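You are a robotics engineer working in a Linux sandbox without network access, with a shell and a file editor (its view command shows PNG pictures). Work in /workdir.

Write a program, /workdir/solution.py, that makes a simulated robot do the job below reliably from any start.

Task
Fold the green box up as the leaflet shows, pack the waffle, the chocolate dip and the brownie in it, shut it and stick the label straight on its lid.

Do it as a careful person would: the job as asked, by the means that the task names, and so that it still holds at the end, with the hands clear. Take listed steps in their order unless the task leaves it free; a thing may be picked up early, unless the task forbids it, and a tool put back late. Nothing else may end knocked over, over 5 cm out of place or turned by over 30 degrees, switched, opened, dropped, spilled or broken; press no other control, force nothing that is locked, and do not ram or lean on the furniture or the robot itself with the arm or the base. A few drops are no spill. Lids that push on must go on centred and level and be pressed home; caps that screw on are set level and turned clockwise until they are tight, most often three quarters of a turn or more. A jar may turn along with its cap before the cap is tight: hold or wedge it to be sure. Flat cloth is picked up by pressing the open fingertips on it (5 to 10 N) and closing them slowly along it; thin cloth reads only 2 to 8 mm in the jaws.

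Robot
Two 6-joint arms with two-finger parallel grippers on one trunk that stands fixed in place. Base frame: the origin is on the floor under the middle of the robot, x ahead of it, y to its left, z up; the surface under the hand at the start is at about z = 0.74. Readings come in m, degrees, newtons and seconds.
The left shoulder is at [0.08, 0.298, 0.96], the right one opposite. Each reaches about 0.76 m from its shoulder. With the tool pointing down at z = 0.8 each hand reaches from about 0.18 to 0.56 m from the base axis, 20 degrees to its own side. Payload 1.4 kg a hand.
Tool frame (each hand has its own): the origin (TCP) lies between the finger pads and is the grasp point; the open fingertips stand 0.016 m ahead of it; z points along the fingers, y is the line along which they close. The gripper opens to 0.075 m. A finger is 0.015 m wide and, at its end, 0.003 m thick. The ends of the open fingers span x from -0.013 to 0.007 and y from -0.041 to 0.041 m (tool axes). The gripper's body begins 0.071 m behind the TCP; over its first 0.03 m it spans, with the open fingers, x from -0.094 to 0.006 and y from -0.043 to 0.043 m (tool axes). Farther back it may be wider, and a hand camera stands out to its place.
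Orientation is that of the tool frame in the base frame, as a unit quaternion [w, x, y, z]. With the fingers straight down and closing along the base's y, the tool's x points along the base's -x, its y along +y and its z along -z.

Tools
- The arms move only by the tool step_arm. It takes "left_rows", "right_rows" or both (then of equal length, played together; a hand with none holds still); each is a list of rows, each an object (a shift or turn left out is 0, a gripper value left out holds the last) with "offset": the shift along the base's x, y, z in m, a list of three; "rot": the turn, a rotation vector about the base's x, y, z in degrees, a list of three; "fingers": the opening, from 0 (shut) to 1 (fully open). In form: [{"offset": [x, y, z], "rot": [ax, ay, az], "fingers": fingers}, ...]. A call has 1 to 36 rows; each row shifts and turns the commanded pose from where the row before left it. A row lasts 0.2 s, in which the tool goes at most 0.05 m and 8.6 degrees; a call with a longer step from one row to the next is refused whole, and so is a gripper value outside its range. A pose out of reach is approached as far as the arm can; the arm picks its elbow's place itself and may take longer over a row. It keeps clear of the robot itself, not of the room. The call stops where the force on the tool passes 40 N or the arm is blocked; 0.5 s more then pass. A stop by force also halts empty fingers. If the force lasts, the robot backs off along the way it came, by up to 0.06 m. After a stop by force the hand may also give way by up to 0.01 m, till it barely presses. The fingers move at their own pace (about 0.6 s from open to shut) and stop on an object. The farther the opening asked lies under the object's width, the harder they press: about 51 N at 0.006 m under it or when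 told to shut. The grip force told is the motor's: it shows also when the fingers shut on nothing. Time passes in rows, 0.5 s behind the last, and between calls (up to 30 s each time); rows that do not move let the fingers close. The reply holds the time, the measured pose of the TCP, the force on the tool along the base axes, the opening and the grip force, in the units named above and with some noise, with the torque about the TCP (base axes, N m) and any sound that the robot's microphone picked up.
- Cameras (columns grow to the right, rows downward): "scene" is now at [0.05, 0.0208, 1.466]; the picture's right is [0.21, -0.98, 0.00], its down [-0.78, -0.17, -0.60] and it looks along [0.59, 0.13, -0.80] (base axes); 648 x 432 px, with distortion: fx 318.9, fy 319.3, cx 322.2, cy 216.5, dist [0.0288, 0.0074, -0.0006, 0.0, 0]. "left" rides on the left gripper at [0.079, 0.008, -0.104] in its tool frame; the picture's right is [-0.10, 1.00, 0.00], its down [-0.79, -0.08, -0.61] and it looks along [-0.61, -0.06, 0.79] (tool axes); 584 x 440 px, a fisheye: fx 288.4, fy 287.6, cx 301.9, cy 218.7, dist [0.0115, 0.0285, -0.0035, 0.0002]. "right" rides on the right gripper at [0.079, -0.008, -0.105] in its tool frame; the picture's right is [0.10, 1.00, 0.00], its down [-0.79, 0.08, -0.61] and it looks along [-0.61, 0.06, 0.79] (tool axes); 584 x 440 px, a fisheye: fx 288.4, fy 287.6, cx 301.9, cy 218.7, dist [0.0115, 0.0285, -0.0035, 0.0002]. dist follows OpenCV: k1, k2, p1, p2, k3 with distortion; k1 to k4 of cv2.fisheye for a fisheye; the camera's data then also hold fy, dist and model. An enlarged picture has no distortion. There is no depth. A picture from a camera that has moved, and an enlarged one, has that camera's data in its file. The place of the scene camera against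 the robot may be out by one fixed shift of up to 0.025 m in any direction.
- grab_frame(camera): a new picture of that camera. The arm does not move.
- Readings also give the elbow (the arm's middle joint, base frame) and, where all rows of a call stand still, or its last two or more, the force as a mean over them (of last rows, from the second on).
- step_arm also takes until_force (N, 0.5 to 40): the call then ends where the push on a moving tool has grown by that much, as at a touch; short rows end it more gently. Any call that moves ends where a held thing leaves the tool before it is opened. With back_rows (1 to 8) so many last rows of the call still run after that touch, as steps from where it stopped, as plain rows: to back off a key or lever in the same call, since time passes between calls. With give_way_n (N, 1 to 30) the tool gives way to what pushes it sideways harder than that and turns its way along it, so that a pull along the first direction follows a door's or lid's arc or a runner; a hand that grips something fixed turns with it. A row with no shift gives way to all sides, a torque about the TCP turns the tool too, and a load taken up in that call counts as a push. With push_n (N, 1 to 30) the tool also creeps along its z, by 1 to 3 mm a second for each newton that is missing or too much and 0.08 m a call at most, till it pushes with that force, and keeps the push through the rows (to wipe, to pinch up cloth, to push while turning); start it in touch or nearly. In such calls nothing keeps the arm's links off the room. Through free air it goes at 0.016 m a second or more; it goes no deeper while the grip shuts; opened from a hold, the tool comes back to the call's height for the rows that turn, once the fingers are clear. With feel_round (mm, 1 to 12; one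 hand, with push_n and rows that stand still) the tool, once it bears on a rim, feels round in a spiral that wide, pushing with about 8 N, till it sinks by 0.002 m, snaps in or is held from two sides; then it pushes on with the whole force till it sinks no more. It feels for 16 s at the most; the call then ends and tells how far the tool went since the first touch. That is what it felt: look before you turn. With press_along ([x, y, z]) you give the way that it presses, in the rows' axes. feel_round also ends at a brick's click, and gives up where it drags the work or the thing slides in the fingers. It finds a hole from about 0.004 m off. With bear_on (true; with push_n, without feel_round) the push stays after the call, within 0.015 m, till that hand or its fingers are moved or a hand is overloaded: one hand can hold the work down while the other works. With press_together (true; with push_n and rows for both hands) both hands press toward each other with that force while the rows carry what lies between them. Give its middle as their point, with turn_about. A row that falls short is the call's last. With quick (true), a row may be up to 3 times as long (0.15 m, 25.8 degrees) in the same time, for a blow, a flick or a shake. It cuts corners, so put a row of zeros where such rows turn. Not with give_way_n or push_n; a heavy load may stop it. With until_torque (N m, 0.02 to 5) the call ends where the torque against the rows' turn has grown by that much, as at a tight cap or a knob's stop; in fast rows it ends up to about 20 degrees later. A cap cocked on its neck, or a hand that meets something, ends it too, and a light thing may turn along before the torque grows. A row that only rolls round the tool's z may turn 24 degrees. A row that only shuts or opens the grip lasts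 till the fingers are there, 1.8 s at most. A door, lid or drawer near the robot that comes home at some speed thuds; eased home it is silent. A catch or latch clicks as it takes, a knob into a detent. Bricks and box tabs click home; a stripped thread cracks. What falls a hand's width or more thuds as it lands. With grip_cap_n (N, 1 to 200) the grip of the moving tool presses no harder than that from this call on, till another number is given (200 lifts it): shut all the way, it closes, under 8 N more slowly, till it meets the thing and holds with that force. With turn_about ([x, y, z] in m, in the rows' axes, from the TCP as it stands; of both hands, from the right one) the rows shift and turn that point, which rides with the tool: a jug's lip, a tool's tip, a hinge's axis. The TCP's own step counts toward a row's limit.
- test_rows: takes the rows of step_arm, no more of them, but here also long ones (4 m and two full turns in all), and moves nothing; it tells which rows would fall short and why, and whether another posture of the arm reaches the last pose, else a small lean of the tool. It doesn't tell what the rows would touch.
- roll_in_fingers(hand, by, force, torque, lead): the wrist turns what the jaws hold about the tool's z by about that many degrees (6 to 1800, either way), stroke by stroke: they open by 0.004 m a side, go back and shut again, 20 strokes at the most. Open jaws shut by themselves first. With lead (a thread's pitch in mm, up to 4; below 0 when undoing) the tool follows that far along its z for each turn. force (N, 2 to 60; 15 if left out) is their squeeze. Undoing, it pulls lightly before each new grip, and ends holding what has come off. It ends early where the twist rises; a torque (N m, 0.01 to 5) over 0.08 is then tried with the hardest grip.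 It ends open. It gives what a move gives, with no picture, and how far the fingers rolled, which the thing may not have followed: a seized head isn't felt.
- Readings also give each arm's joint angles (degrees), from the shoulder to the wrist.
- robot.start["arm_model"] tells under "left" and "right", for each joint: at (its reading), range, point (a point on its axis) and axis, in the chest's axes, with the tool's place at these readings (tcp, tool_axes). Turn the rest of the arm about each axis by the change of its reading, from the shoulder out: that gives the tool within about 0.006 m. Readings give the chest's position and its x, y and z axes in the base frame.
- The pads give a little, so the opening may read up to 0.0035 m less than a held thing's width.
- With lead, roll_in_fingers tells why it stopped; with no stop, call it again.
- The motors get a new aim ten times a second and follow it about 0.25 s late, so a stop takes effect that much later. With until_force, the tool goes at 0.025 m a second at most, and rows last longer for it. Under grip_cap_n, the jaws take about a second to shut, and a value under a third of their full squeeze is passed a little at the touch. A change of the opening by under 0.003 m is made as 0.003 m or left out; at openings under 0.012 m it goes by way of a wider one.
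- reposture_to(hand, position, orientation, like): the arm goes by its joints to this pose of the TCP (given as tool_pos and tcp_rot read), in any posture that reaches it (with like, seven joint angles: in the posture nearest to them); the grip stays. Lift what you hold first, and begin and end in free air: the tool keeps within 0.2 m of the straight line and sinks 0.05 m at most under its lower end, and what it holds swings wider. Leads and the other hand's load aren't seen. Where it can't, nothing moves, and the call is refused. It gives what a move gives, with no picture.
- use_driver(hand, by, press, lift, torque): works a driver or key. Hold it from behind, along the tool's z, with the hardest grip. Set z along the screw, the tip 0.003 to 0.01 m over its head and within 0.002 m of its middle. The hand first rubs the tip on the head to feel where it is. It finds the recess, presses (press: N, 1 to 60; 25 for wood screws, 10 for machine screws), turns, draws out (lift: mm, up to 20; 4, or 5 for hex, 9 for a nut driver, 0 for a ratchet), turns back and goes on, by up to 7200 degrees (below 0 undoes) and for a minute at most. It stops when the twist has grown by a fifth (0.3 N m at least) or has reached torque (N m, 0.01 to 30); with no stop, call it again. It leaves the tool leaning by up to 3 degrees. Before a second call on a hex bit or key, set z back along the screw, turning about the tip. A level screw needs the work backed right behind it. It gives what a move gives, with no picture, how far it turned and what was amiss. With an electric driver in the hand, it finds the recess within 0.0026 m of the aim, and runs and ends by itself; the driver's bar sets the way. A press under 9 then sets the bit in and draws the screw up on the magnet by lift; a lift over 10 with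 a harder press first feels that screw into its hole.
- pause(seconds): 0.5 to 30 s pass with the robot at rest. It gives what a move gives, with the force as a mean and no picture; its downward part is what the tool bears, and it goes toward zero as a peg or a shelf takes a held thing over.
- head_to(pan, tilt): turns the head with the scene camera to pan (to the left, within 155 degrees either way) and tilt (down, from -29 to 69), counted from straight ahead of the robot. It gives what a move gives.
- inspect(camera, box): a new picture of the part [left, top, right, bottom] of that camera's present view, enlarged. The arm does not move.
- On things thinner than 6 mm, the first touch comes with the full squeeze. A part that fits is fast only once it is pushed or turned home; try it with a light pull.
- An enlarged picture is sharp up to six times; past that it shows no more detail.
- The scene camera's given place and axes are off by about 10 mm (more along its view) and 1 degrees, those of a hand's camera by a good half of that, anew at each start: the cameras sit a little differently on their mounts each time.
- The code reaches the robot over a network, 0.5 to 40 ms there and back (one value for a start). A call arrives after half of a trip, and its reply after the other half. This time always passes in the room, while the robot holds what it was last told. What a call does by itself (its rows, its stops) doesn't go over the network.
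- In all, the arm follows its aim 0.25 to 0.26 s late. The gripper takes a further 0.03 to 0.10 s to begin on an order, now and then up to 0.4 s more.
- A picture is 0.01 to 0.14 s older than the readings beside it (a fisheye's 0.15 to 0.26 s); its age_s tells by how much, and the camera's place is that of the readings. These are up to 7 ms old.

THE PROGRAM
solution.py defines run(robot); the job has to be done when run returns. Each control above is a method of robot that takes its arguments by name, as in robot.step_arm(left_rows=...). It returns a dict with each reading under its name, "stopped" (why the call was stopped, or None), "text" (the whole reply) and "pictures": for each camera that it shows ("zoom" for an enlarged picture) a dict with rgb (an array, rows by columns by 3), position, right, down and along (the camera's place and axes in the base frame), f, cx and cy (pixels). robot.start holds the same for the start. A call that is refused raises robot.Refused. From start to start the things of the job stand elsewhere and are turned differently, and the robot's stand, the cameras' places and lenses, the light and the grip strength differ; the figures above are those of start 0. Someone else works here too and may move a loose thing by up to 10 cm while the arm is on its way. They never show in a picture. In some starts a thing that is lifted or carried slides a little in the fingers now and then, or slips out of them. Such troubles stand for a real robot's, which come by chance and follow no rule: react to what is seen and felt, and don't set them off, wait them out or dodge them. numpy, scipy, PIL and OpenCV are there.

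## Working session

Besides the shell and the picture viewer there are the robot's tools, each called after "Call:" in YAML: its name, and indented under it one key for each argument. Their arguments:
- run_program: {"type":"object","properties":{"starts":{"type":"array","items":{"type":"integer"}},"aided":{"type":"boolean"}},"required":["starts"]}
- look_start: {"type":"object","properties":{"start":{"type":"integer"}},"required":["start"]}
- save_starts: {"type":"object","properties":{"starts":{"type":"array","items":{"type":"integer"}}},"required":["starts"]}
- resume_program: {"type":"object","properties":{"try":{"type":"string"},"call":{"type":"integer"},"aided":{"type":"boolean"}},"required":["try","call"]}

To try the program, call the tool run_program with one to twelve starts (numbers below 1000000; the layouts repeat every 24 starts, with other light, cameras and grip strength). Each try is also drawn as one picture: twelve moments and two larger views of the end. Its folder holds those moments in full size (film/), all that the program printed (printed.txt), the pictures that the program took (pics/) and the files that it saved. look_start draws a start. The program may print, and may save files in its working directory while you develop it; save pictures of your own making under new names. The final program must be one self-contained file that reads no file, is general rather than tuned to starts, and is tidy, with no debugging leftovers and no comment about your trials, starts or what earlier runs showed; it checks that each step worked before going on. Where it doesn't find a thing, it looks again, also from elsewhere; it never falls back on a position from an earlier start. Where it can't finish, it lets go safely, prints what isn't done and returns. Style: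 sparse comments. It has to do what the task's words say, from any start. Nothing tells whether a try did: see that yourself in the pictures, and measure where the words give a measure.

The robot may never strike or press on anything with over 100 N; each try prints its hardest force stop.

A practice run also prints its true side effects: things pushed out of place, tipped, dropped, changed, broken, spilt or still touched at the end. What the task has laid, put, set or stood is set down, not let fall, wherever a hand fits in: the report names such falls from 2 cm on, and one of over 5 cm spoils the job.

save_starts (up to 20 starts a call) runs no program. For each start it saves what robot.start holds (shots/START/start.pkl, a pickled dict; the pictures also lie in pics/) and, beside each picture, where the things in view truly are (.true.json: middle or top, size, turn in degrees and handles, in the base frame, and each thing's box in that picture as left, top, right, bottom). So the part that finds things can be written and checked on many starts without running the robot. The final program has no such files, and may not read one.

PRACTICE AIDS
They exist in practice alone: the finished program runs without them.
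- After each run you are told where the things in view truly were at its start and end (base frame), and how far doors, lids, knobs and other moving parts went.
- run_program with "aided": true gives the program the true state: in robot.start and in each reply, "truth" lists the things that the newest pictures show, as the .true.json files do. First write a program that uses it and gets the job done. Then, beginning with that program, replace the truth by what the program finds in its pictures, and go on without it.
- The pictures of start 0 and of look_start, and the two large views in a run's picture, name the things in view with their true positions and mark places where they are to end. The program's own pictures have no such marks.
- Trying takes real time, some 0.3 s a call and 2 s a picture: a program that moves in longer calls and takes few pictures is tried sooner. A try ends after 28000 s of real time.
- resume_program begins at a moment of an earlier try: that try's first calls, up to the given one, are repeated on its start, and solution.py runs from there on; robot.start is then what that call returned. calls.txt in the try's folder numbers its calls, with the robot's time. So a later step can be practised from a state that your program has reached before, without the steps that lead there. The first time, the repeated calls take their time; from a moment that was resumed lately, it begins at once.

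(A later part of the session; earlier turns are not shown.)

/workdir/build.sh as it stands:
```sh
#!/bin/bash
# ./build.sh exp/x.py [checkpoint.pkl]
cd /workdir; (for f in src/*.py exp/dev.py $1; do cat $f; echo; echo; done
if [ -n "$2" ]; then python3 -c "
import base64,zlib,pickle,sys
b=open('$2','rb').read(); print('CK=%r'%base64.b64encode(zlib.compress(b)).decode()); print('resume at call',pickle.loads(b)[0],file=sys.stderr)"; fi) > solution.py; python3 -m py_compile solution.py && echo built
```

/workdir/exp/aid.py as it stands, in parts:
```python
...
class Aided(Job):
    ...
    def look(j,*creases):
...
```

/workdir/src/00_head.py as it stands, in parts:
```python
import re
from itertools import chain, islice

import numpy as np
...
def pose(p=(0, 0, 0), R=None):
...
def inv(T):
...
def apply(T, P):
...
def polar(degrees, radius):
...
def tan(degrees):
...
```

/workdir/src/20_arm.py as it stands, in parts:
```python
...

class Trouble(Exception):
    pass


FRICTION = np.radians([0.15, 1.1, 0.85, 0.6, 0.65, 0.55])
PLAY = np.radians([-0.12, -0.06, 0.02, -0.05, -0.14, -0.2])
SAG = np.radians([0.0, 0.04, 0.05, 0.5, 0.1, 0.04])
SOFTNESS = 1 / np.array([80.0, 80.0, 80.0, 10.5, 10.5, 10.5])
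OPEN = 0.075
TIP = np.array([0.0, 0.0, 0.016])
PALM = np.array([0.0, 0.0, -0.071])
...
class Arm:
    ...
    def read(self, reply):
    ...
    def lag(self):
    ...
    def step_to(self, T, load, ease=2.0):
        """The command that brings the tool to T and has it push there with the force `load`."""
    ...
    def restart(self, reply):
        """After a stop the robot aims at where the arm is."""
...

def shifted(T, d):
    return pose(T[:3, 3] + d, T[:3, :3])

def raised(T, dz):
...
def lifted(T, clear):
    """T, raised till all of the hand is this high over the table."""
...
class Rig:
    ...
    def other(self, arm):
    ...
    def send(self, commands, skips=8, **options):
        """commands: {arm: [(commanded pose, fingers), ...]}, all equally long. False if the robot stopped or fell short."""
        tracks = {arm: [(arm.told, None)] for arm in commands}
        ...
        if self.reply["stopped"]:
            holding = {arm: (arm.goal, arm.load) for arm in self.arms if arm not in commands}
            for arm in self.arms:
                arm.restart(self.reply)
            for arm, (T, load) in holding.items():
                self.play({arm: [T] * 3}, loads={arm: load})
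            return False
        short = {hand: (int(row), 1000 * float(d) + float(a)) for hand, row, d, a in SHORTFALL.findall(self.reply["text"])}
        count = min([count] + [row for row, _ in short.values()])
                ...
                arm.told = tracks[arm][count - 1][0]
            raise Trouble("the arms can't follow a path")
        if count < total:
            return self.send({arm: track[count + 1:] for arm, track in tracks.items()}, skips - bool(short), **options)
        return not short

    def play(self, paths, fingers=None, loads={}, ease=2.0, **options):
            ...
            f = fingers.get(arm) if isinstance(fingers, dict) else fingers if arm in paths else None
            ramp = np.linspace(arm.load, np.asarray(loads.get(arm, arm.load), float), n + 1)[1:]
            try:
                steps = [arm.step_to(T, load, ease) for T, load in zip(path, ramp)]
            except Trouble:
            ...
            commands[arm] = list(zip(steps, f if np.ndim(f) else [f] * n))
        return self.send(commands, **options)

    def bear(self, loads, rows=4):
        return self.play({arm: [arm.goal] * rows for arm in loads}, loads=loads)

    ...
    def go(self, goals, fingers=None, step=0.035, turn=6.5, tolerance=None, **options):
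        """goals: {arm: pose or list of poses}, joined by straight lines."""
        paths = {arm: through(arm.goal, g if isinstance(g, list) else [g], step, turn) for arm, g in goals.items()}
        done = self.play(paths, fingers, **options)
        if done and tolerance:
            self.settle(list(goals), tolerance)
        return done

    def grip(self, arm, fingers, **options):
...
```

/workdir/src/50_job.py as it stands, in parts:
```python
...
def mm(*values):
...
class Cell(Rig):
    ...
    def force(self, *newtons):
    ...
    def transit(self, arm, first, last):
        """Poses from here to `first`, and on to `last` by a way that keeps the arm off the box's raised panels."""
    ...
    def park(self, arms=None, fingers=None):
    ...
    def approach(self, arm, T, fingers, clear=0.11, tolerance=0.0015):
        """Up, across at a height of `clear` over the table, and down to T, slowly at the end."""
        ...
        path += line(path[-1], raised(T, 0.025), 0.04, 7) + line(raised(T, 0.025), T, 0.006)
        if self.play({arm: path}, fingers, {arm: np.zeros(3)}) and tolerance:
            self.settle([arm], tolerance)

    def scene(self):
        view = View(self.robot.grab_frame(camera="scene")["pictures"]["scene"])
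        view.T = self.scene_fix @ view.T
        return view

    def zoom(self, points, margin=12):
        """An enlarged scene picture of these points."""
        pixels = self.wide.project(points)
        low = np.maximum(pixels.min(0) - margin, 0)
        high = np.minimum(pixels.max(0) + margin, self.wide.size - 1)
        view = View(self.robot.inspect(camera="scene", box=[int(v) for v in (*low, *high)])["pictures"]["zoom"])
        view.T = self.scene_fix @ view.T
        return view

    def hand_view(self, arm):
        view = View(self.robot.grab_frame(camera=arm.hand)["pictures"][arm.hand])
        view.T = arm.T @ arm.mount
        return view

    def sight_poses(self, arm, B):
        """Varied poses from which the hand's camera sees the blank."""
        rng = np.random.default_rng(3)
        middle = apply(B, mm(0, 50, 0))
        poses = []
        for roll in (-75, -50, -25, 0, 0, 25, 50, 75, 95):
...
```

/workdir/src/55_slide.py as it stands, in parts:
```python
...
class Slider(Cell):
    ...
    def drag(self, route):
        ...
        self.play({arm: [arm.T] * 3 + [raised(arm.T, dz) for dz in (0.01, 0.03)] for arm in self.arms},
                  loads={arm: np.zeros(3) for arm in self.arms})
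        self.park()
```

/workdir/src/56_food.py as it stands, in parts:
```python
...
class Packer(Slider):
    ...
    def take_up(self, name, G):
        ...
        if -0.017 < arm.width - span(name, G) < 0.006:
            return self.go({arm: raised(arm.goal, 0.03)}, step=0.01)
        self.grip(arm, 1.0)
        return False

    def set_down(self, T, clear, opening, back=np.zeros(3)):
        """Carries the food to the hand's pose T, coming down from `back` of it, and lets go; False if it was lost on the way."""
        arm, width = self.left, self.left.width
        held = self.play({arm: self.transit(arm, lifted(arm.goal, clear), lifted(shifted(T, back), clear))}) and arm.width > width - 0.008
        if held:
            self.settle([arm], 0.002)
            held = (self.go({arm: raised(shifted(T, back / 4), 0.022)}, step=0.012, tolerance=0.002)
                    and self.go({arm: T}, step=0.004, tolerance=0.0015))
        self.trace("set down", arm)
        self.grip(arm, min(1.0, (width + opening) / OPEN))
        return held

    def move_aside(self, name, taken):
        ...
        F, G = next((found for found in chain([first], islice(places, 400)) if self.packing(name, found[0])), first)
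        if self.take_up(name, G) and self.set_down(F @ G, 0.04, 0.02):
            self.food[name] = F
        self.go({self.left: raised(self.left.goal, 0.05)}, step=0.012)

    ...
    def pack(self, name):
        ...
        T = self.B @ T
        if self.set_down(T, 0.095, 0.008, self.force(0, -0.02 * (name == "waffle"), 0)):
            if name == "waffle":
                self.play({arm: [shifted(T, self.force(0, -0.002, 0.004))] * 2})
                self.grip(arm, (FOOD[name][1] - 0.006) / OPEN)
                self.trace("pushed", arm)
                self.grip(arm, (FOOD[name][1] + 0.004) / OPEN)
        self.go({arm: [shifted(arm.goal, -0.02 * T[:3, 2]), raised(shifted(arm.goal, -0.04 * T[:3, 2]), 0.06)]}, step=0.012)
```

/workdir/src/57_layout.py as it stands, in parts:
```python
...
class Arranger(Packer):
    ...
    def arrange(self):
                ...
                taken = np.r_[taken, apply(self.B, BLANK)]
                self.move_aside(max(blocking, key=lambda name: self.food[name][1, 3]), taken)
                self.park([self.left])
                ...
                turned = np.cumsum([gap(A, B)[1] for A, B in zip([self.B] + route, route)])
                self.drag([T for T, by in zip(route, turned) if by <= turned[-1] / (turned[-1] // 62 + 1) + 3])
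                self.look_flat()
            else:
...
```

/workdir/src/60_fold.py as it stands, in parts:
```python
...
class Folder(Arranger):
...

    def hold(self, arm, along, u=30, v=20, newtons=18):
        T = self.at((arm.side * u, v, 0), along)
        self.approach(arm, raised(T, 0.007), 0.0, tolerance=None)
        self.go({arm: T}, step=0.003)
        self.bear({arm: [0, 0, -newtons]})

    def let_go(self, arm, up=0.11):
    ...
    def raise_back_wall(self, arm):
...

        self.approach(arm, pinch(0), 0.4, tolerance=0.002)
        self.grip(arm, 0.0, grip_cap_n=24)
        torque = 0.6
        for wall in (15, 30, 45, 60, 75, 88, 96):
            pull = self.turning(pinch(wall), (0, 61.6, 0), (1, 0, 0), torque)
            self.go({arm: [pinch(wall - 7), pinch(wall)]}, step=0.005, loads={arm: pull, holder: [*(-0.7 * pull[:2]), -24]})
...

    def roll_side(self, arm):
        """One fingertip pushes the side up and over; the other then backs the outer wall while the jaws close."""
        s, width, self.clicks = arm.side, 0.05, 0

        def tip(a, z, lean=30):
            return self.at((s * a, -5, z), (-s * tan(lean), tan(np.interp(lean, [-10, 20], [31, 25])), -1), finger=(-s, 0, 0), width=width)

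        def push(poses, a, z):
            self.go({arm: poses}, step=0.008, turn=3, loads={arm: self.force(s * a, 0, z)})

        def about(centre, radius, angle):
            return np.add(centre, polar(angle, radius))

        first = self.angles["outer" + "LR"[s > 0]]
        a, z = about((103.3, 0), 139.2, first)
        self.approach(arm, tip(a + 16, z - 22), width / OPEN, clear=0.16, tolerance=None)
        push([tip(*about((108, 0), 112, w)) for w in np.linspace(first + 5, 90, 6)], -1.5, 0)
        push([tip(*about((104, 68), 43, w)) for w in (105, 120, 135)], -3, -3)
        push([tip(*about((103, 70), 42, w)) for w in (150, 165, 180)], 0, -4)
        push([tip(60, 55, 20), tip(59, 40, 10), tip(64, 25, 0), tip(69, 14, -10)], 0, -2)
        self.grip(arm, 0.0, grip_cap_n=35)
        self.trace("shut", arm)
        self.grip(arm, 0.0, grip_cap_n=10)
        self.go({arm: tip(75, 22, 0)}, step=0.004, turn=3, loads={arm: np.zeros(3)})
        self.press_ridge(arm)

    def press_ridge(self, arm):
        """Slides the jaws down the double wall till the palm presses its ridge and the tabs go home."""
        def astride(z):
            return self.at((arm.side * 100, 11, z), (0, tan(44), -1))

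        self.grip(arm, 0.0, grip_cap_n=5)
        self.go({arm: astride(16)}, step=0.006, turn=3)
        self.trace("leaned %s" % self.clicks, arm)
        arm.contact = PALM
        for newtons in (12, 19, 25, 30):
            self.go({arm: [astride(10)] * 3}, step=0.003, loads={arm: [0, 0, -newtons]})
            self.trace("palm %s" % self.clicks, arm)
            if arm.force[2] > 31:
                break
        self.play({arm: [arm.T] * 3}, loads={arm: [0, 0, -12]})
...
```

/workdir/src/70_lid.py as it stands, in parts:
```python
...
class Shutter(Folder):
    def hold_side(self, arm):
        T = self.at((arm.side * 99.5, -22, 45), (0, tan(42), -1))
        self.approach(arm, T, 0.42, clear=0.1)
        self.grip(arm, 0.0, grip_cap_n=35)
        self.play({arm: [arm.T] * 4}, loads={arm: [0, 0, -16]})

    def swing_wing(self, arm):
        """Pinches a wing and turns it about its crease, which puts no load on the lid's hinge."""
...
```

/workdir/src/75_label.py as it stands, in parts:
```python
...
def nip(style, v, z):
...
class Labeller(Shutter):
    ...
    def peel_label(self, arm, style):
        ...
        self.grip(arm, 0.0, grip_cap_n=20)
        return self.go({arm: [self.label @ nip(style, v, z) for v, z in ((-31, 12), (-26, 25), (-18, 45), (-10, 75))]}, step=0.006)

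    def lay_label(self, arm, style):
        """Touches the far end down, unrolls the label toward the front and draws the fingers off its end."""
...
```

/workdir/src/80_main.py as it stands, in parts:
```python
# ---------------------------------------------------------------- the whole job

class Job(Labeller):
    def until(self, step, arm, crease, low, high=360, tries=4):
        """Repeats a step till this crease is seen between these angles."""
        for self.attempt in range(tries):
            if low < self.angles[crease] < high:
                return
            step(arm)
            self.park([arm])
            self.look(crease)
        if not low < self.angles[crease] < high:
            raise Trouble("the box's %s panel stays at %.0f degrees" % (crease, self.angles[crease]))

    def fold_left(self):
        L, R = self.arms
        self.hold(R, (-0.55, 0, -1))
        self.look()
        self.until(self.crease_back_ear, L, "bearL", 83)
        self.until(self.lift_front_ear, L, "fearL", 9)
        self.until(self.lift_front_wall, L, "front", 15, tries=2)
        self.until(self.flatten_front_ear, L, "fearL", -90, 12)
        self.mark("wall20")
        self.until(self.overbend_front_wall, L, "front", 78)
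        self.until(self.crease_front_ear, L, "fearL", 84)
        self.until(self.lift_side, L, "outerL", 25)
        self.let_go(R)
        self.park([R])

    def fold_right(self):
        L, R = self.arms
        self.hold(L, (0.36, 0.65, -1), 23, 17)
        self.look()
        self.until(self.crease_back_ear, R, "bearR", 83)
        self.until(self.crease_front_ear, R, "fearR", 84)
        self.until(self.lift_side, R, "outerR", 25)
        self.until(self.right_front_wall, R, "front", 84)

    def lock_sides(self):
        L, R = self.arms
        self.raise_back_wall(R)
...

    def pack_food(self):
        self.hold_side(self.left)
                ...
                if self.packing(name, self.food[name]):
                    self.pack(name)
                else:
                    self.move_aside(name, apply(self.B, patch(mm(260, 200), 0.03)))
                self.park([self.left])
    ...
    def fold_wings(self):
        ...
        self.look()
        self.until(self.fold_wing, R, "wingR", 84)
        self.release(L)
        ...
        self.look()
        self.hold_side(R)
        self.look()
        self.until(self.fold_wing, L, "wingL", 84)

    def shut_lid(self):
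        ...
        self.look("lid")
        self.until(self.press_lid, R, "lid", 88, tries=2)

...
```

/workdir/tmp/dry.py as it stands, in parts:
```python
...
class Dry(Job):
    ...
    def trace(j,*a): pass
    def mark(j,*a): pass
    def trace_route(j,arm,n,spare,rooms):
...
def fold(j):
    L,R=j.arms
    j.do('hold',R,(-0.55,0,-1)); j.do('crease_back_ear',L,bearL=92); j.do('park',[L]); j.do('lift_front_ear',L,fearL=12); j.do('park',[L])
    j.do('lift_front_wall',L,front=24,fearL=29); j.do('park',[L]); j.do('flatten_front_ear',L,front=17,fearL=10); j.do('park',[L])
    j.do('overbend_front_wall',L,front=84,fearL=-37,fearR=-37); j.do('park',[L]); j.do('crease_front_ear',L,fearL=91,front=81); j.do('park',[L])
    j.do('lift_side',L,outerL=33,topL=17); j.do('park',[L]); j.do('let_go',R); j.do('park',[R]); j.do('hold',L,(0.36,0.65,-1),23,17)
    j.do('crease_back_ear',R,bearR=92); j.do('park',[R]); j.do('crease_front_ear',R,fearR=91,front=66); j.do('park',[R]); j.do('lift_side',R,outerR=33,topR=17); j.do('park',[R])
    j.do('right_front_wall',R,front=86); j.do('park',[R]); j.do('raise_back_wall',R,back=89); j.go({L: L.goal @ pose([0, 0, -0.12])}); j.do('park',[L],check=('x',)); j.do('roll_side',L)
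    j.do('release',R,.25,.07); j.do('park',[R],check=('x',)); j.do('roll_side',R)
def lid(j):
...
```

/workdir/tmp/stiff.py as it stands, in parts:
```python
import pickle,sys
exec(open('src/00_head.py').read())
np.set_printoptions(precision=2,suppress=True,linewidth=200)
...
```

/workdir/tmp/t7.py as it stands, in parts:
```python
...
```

```bash
cd /workdir && cp -r src src_bak_073
python3 - <<'E'
def sub(p,a,b,n=1):
    s=open(p).read(); assert s.count(a)>=1,(p,a); open(p,'w').write(s.replace(a,b))
sub('src/20_arm.py','''class Trouble(Exception):
    pass
''','''class Trouble(Exception):
    pass


class Stopped(Trouble):
    pass
''')
sub('src/20_arm.py','''def shifted(T, d):''','''def ramp(points, steps):
    """These tuples of numbers joined up, with no change larger than `steps`; the first is left out."""
    return [p for a, b in zip(points, points[1:]) for p in np.linspace(a, b, int(np.abs(np.subtract(b, a) / steps).max()) + 2)[1:]]


def shifted(T, d):''')
sub('src/20_arm.py','''all equally long. False if the robot stopped or fell short."""''','''all equally long. Rows that fall short are skipped."""''')
sub('src/20_arm.py','''            holding = {arm: (arm.goal, arm.load) for arm in self.arms if arm not in commands}
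            for arm in self.arms:
                arm.restart(self.reply)
            for arm, (T, load) in holding.items():
                self.play({arm: [T] * 3}, loads={arm: load})
            return False
''','''            why, holding = self.reply["stopped"], {arm: (arm.goal, 0.8 * arm.load) for arm in self.arms if arm not in commands}
            for arm in self.arms:
                arm.restart(self.reply)
            for arm, (T, load) in holding.items():
                if load.any():
                    self.play({arm: [T] * 3}, loads={arm: load})
            raise Stopped(why)
''')
sub('src/20_arm.py','''            raise Trouble("the arms can't follow a path")
        if count < total:
            return self.send({arm: track[count + 1:] for arm, track in tracks.items()}, skips - bool(short), **options)
        return not short
''','''            raise Stopped("the arms can't follow a path")
        if count < total:
            self.send({arm: track[count + 1:] for arm, track in tracks.items()}, skips - bool(short), **options)
''')
sub('src/20_arm.py','''        return self.send(commands, **options)''','''        self.send(commands, **options)''')
sub('src/20_arm.py','''        return self.play({arm: [arm.goal] * rows for arm in loads}, loads=loads)''','''        self.play({arm: [arm.goal] * rows for arm in loads}, loads=loads)''')
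sub('src/20_arm.py','''        done = self.play(paths, fingers, **options)
        if done and tolerance:
            self.settle(list(goals), tolerance)
        return done
''','''        self.play(paths, fingers, **options)
        if tolerance:
            self.settle(list(goals), tolerance)
''')
sub('src/20_arm.py','''            ramp = np.linspace(arm.load, np.asarray(loads.get(arm, arm.load), float), n + 1)[1:]
            try:
                steps = [arm.step_to(T, load, ease) for T, load in zip(path, ramp)]''','''            forces = np.linspace(arm.load, np.asarray(loads.get(arm, arm.load), float), n + 1)[1:]
            try:
                steps = [arm.step_to(T, load, ease) for T, load in zip(path, forces)]''')
sub('src/50_job.py','''        if self.play({arm: path}, fingers, {arm: np.zeros(3)}) and tolerance:
            self.settle([arm], tolerance)
''','''        self.play({arm: path}, fingers, {arm: np.zeros(3)})
        if tolerance:
            self.settle([arm], tolerance)

    def release(self, arm, opening=0.022, back=0.09):
        """Takes the load off, opens the jaws a little more and draws the hand back along the fingers."""
        arm.contact = TIP
        self.play({arm: [arm.T] * 3}, loads={arm: np.zeros(3)})
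        if opening:
            self.grip(arm, min(1.0, (arm.width + opening) / OPEN), grip_cap_n=200)
        self.go({arm: arm.goal @ pose([0, 0, -back])})

    def trying(self, step, *args):
        """Does a step; where it is stopped or out of reach, the hands that made it draw back."""
        busy = [arm for arm in self.arms if arm in args] or self.arms
        try:
            step(*args)
            return True
        except Trouble as trouble:
            note("trying", trouble)
            for arm in busy:
                for back in (0.06, 0.03):
                    with suppress(Trouble):
                        self.release(arm, 0.012, back)
                        break
            return False
''')
sub('src/00_head.py','import re\n','import re\nfrom contextlib import suppress\n')
s=open('src/60_fold.py').read()
i=s.index('    def roll_side')
s=s[:i]+'''    def roll_side(self, arm):
        """One fingertip pushes the side up and over; the other then backs the outer wall while the jaws close."""
        s, self.clicks = arm.side, 0

        def tip(a, z, lean, width):
            return self.at((s * a, -5, z), (-s * tan(lean), tan(np.interp(lean, [-10, 20], [31, 25])), -1),
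                           finger=(-s, 0, 0), width=width / 1000)

        def about(centre, radius, angle, lean, width):
            return (*np.add(centre, polar(angle, radius)), lean, width)

        a, z = self.side_edge(s)
        first = self.angles["outer" + "LR"[s > 0]] + 8
        now = (a + 103.3 + 15, z - 20, 15, 14) if first < 70 else about((108, 0), 112, 75, 27, 54)
        self.approach(arm, tip(*now), now[3] / 1000 / OPEN, clear=0.16, tolerance=None)
        for points, inward, down in (
                ([about((108, 0), 112, w, np.interp(w, [45, 80], [15, 30]), np.interp(w, [45, 90], [14, 62]))
                  for w in np.linspace(min(first, 80), 90, 6)], 1.5, 0),
                ([about((104, 68), 43, w, 30, 62) for w in (105, 120, 135)], 3, 3),
                ([about((103, 70), 42, w, 30, width) for w, width in ((150, 62), (165, 58), (180, 50))], 0, 4),
                ([(60, 55, 20, 50), (59, 40, 10, 50), (64, 25, 0, 50), (69, 14, -10, 50)], 0, 2)):
            rows, now = ramp([now] + points, (7, 7, 3, 4)), points[-1]
            self.play({arm: [tip(*row) for row in rows]}, [row[3] / 1000 / OPEN for row in rows],
                      {arm: self.force(-s * inward, 0, -down)}, grip_cap_n=200)
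            if arm.lag[2] < -0.018:
                raise Stopped("a finger has landed on the side wall")
        self.grip(arm, 0.0, grip_cap_n=35)
        self.trace("shut", arm)
        self.grip(arm, 0.0, grip_cap_n=10)
        self.go({arm: tip(75, 22, 0, 50)}, step=0.004, turn=3, loads={arm: np.zeros(3)})
        self.bear({arm: [0, 0, -13]})
        self.trace("down %s" % self.clicks, arm)
        self.press_ridge(arm)

    def press_ridge(self, arm):
        """Slides the jaws along the double wall till the palm can press its ridge and the tabs go home."""
        def astride(z):
            return self.at((arm.side * 100, 27, z), (0, tan(44), -1))

        self.grip(arm, 0.0, grip_cap_n=5)
        self.go({arm: astride(17)}, step=0.006, turn=3, loads={arm: np.zeros(3)})
        self.trace("leaned %s" % self.clicks, arm)
        arm.contact = PALM
        for newtons in (12, 19, 25, 30):
            self.go({arm: [astride(10)] * 3}, step=0.003, loads={arm: [0, 0, -newtons]})
            self.trace("palm %s" % self.clicks, arm)
            if arm.force[2] > 30:
                break
        self.play({arm: [arm.T] * 3}, loads={arm: [0, 0, -12]})
        self.grip(arm, 0.0, grip_cap_n=30)
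'''
open('src/60_fold.py','w').write(s)
sub('src/60_fold.py','''    def hold(self, arm, along, u=30, v=20, newtons=18):
        T = self.at((arm.side * u, v, 0), along)
        self.approach(arm, raised(T, 0.007), 0.0, tolerance=None)
        self.go({arm: T}, step=0.003)
        self.bear({arm: [0, 0, -newtons]})
''','''    def hold(self, arm):
        """Keeps a fingertip pressed on the box's floor, anew if the box has moved under it."""
        spot, along = ((30, 20, 0), (-0.55, 0, -1)) if arm is self.right else ((-23, 17, 0), (0.36, 0.65, -1))

        def press(arm):
            T = self.at(spot, along)
            self.approach(arm, raised(T, 0.007), 0.0, tolerance=None)
            self.go({arm: T}, step=0.003)
            self.bear({arm: [0, 0, -17]})

        for _ in range(4):
            if arm.load[2] < -15 and np.linalg.norm((apply(inv(self.B) @ arm.T, TIP) - mm(*spot))[:2]) < 0.011:
                return
            if arm.load.any():
                self.let_go(arm, 0.02)
            self.trying(press, arm)
            self.look()
        raise Trouble("the box can't be held down")
''')
# food
sub('src/56_food.py','''            return self.go({arm: raised(arm.goal, 0.03)}, step=0.01)
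''','''            self.go({arm: raised(arm.goal, 0.03)}, step=0.01)
            return True
''')
sub('src/56_food.py','''and lets go; False if it was lost on the way."""
        arm, width = self.left, self.left.width
        held = self.play({arm: self.transit(arm, lifted(arm.goal, clear), lifted(shifted(T, back), clear))}) and arm.width > width - 0.008
        if held:
            self.settle([arm], 0.002)
            held = (self.go({arm: raised(shifted(T, back / 4), 0.022)}, step=0.012, tolerance=0.002)
                    and self.go({arm: T}, step=0.004, tolerance=0.0015))
        self.trace("set down", arm)
        self.grip(arm, min(1.0, (width + opening) / OPEN))
        return held
''','''and lets go."""
        arm, width = self.left, self.left.width
        self.play({arm: self.transit(arm, lifted(arm.goal, clear), lifted(shifted(T, back), clear))})
        if arm.width < width - 0.008:
            raise Stopped("the food has slipped out")
        self.settle([arm], 0.002)
        self.go({arm: raised(shifted(T, back / 4), 0.022)}, step=0.012, tolerance=0.002)
        self.go({arm: T}, step=0.004, tolerance=0.0015)
        self.trace("set down", arm)
        self.grip(arm, min(1.0, (width + opening) / OPEN))
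''')
sub('src/56_food.py','''        if self.take_up(name, G) and self.set_down(F @ G, 0.04, 0.02):
            self.food[name] = F
''','''        if self.take_up(name, G):
            self.set_down(F @ G, 0.04, 0.02)
            self.food[name] = F
''')
sub('src/56_food.py','''        if self.set_down(T, 0.095, 0.008, self.force(0, -0.02 * (name == "waffle"), 0)):
            if name == "waffle":
                self.play({arm: [shifted(T, self.force(0, -0.002, 0.004))] * 2})
                self.grip(arm, (FOOD[name][1] - 0.006) / OPEN)
                self.trace("pushed", arm)
                self.grip(arm, (FOOD[name][1] + 0.004) / OPEN)
''','''        self.set_down(T, 0.095, 0.008, self.force(0, -0.02 * (name == "waffle"), 0))
        if name == "waffle":
            self.play({arm: [shifted(T, self.force(0, -0.002, 0.004))] * 2})
            self.grip(arm, (FOOD[name][1] - 0.006) / OPEN)
            self.trace("pushed", arm)
            self.grip(arm, (FOOD[name][1] + 0.004) / OPEN)
''')
sub('src/57_layout.py','''                self.move_aside(max(blocking, key=lambda name: self.food[name][1, 3]), taken)''','''                self.trying(self.move_aside, max(blocking, key=lambda name: self.food[name][1, 3]), taken)''')
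sub('src/57_layout.py','''                self.drag([T for T, by in zip(route, turned) if by <= turned[-1] / (turned[-1] // 62 + 1) + 3])
''','''                self.trying(self.drag, [T for T, by in zip(route, turned) if by <= turned[-1] / (turned[-1] // 62 + 1) + 3])
                self.park()
''')
sub('src/55_slide.py','''                  loads={arm: np.zeros(3) for arm in self.arms})
        self.park()''','''                  loads={arm: np.zeros(3) for arm in self.arms})''')
sub('src/50_job.py','''        busy = [arm for arm in self.arms if arm in args] or self.arms''','''        busy = [arm for arm in args if isinstance(arm, Arm)] or self.arms''')
sub('src/75_label.py','''        return self.go({arm: [self.label @ nip(style, v, z) for v, z in ((-31, 12), (-26, 25), (-18, 45), (-10, 75))]}, step=0.006)
''','''        self.go({arm: [self.label @ nip(style, v, z) for v, z in ((-31, 12), (-26, 25), (-18, 45), (-10, 75))]}, step=0.006)
        return True
''')
s=open('src/80_main.py').read()
i=s.index('    def pack_food')
s='''# ---------------------------------------------------------------- the whole job

class Job(Labeller):
    def until(self, step, arm, crease, low, high=360, tries=6, hold=None):
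        """Repeats a step, with the other hand holding the box, till this crease is seen between these angles."""
        for self.attempt in range(tries):
            if low < self.angles[crease] < high:
                return
            (hold or self.hold)(self.other(arm))
            self.trying(step, arm)
            self.park([arm])
            self.look(crease)
        if not low < self.angles[crease] < high:
            raise Trouble("the box's %s panel stays at %.0f degrees" % (crease, self.angles[crease]))

    def fold_left(self):
        L, R = self.arms
        self.until(self.crease_back_ear, L, "bearL", 83)
        self.until(self.lift_front_ear, L, "fearL", 9)
        self.until(self.lift_front_wall, L, "front", 15, tries=2)
        self.until(self.flatten_front_ear, L, "fearL", -90, 12)
        self.mark("wall20")
        self.until(self.overbend_front_wall, L, "front", 83)
        self.until(self.crease_front_ear, L, "fearL", 84)
        self.until(self.lift_side, L, "outerL", 22)
        self.let_go(R)
        self.park([R])

    def fold_right(self):
        R = self.right
        self.until(self.crease_back_ear, R, "bearR", 83)
        self.until(self.crease_front_ear, R, "fearR", 84)
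        self.until(self.lift_side, R, "outerR", 22)
        with suppress(Trouble):
            self.until(self.right_front_wall, R, "front", 84, tries=3)

    def lock_side(self, arm):
        """Rolls a side in till both of its tabs are heard to click."""
        for _ in range(4):
            if self.trying(self.roll_side, arm):
                if self.clicks >= 2:
                    return
                self.release(arm, 0.04)
            self.park([arm])
            self.look("outer" + "LR"[arm.side > 0])
        raise Trouble("the %s side is not locked" % arm.hand)

    def lock_sides(self):
        L, R = self.arms
        for _ in range(3):
            self.hold(L)
            gripping = self.trying(self.raise_back_wall, R)
            self.release(L, 0, 0.12)
            self.park([L])
            self.look("back")
            if gripping and self.angles["back"] > 82:
                break
            self.release(R, back=0.07)
            self.park([R])
            self.look("back", "bearR")
        else:
            raise Trouble("the back wall is not up")
        self.mark("free")
        self.lock_side(L)
        self.release(R, 0.017, 0.07)
        self.park([R])
        self.look("outerR")
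        self.mark("left")
        self.lock_side(R)
        self.release(R)
        self.release(L)
        self.park()
        self.look()

'''+s[i:]
s=s.replace('''                    self.pack(name)
                else:
                    self.move_aside(name, apply(self.B, patch(mm(260, 200), 0.03)))''','''                    self.trying(self.pack, name)
                else:
                    self.trying(self.move_aside, name, apply(self.B, patch(mm(260, 200), 0.03)))''')
s=s.replace('''        self.until(self.fold_wing, R, "wingR", 84)''','''        self.until(self.fold_wing, R, "wingR", 84, hold=self.hold_side)''')
s=s.replace('''        self.hold_side(R)
        self.look()
        self.until(self.fold_wing, L, "wingL", 84)''','''        self.until(self.fold_wing, L, "wingL", 84, hold=self.hold_side)''')
s=s.replace('''self.until(self.press_lid, R, "lid", 88, tries=2)''','''self.until(self.press_lid, R, "lid", 88, tries=2, hold=id)''')
open('src/80_main.py','w').write(s)
sub('src/70_lid.py','''    def hold_side(self, arm):
        T =''','''    def hold_side(self, arm):
        if arm.load.any():
            return
        T =''')
sub('src/70_lid.py','''        self.play({arm: [arm.T] * 4}, loads={arm: [0, 0, -16]})
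''','''        self.play({arm: [arm.T] * 4}, loads={arm: [0, 0, -16]})
        self.look()
''')
sub('src/60_fold.py','''        self.approach(arm, pinch(0), 0.4, tolerance=0.002)
        self.grip(arm, 0.0, grip_cap_n=24)
        torque = 0.6
        for wall in (15, 30, 45, 60, 75, 88, 96):
''','''        first, torque = self.angles["back"], 0.6
        self.approach(arm, pinch(first), 0.4, tolerance=0.002)
        self.grip(arm, 0.0, grip_cap_n=24)
        for wall in [wall for wall in (15, 30, 45, 60, 75, 88) if wall > first + 7] + [96]:
''')
E
sed -i "s/j.do('hold',L,(0.36,0.65,-1),23,17)/j.do('hold',L)/; s/j.do('hold',R,(-0.55,0,-1))/j.do('hold',R)/; s/j.do('release',R,.25,.07)/j.do('release',R,.017,.07)/" tmp/t7.py tmp/dry.py
sed -i 's/^    def mark(j,\*a): pass/    def mark(j,*a): pass\n    def look(j,*a): pass/' tmp/dry.py
./build.sh exp/aid.py; cat tmp/off.py | head -12; python3 tmp/t7.py 2>&1 | cut -c1-200 | grep -v "hull [0-9] " | head -70
```

```text
built
# offline helpers: exec(open('tmp/off.py').read())
import glob, pickle, os, sys
os.chdir('/workdir/tmp')
for f in sorted(glob.glob('/workdir/src/*.py')) + ['/workdir/exp/dev.py', '/workdir/exp/aid.py']: exec(open(f).read())
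os.chdir('/workdir')
def load(p): return restore(Aided, None, open(p, 'rb').read())
def boxpts(x0, x1, y0, y1, z0, z1, d=8):
    g = np.stack(np.meshgrid(*[np.linspace(a, b, max(2, int((b - a) / d) + 1)) for a, b in ((x0, x1), (y0, y1), (z0, z1))]), -1).reshape(-1, 3)
    return g[np.any((g == g.min(0)) | (g == g.max(0)), 1)]
def hand_parts(h):
    parts = {}
    for s, n in ((-1, 'f-'), (1, 'f+')):
  hold                 rows  28 lim (8, 'l', 4, np.float64(0.0)) body 61 arms 99 hull (8, 'l', 5, 'fearL')  
  raise_back_wall      rows  56 lim (8, 'r', 4, np.float64(0.0)) body 81 arms 8 hull (21, 'r', 8, 'front')  
  park                 rows  12 lim (8, 'l', 4, np.float64(0.0)) body 46 arms 48 hull (79, 'l', 0, 'tuck')  
  roll_side            rows 105 lim (8, 'l', 4, np.float64(0.0)) body 85 arms 9 hull (3, 'l', 20, 'tuck')  
  release              rows   9 lim (58, 'r', 5, np.float64(0.0)) body 81 arms 51 hull (20, 'r', 1, 'lid')  
  park                 rows  14 lim (8, 'r', 4, np.float64(0.0)) body 45 arms 75 hull (65, 'r', 1, 'tuck')  
  roll_side            rows 107 lim (8, 'r', 4, np.float64(0.0)) body 70 arms 30 hull (8, 'r', 20, 'tuck')  
  hold                 rows  26 lim (8, 'l', 4, np.float64(0.0)) body 72 arms 99 hull (7, 'l', 5, 'fearL')  
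  raise_back_wall      rows  59 lim (8, 'r', 4, np.float64(0.0)) body 69 arms 13 hull (22, 'r', 8, 'front')  
  park                 rows  10 lim (8, 'l', 4, np.float64(0.0)) body 57 arms 44 hull (79, 'l', 0, 'tuck')  
  roll_side            rows 104 lim (8, 'l', 4, np.float64(0.0)) body 99 arms 14 hull (0, 'l', 20, 'tuck')  
  release              rows   8 lim (51, 'r', 4, np.float64(0.0)) body 80 arms 57 hull (21, 'r', 1, 'lid')  
  park                 rows  17 lim (8, 'r', 4, np.float64(0.0)) body 43 arms 75 hull (65, 'r', 1, 'tuck')  
  roll_side            rows 109 lim (8, 'r', 4, np.float64(0.0)) body 61 arms 35 hull (14, 'r', 20, 'tuck')  
```

```bash
cd /workdir && sed -i 's/\[:2\]) < 0.011:/[:2]) < 0.009:/' src/60_fold.py && ./build.sh exp/aid.py
```

```text
built
```

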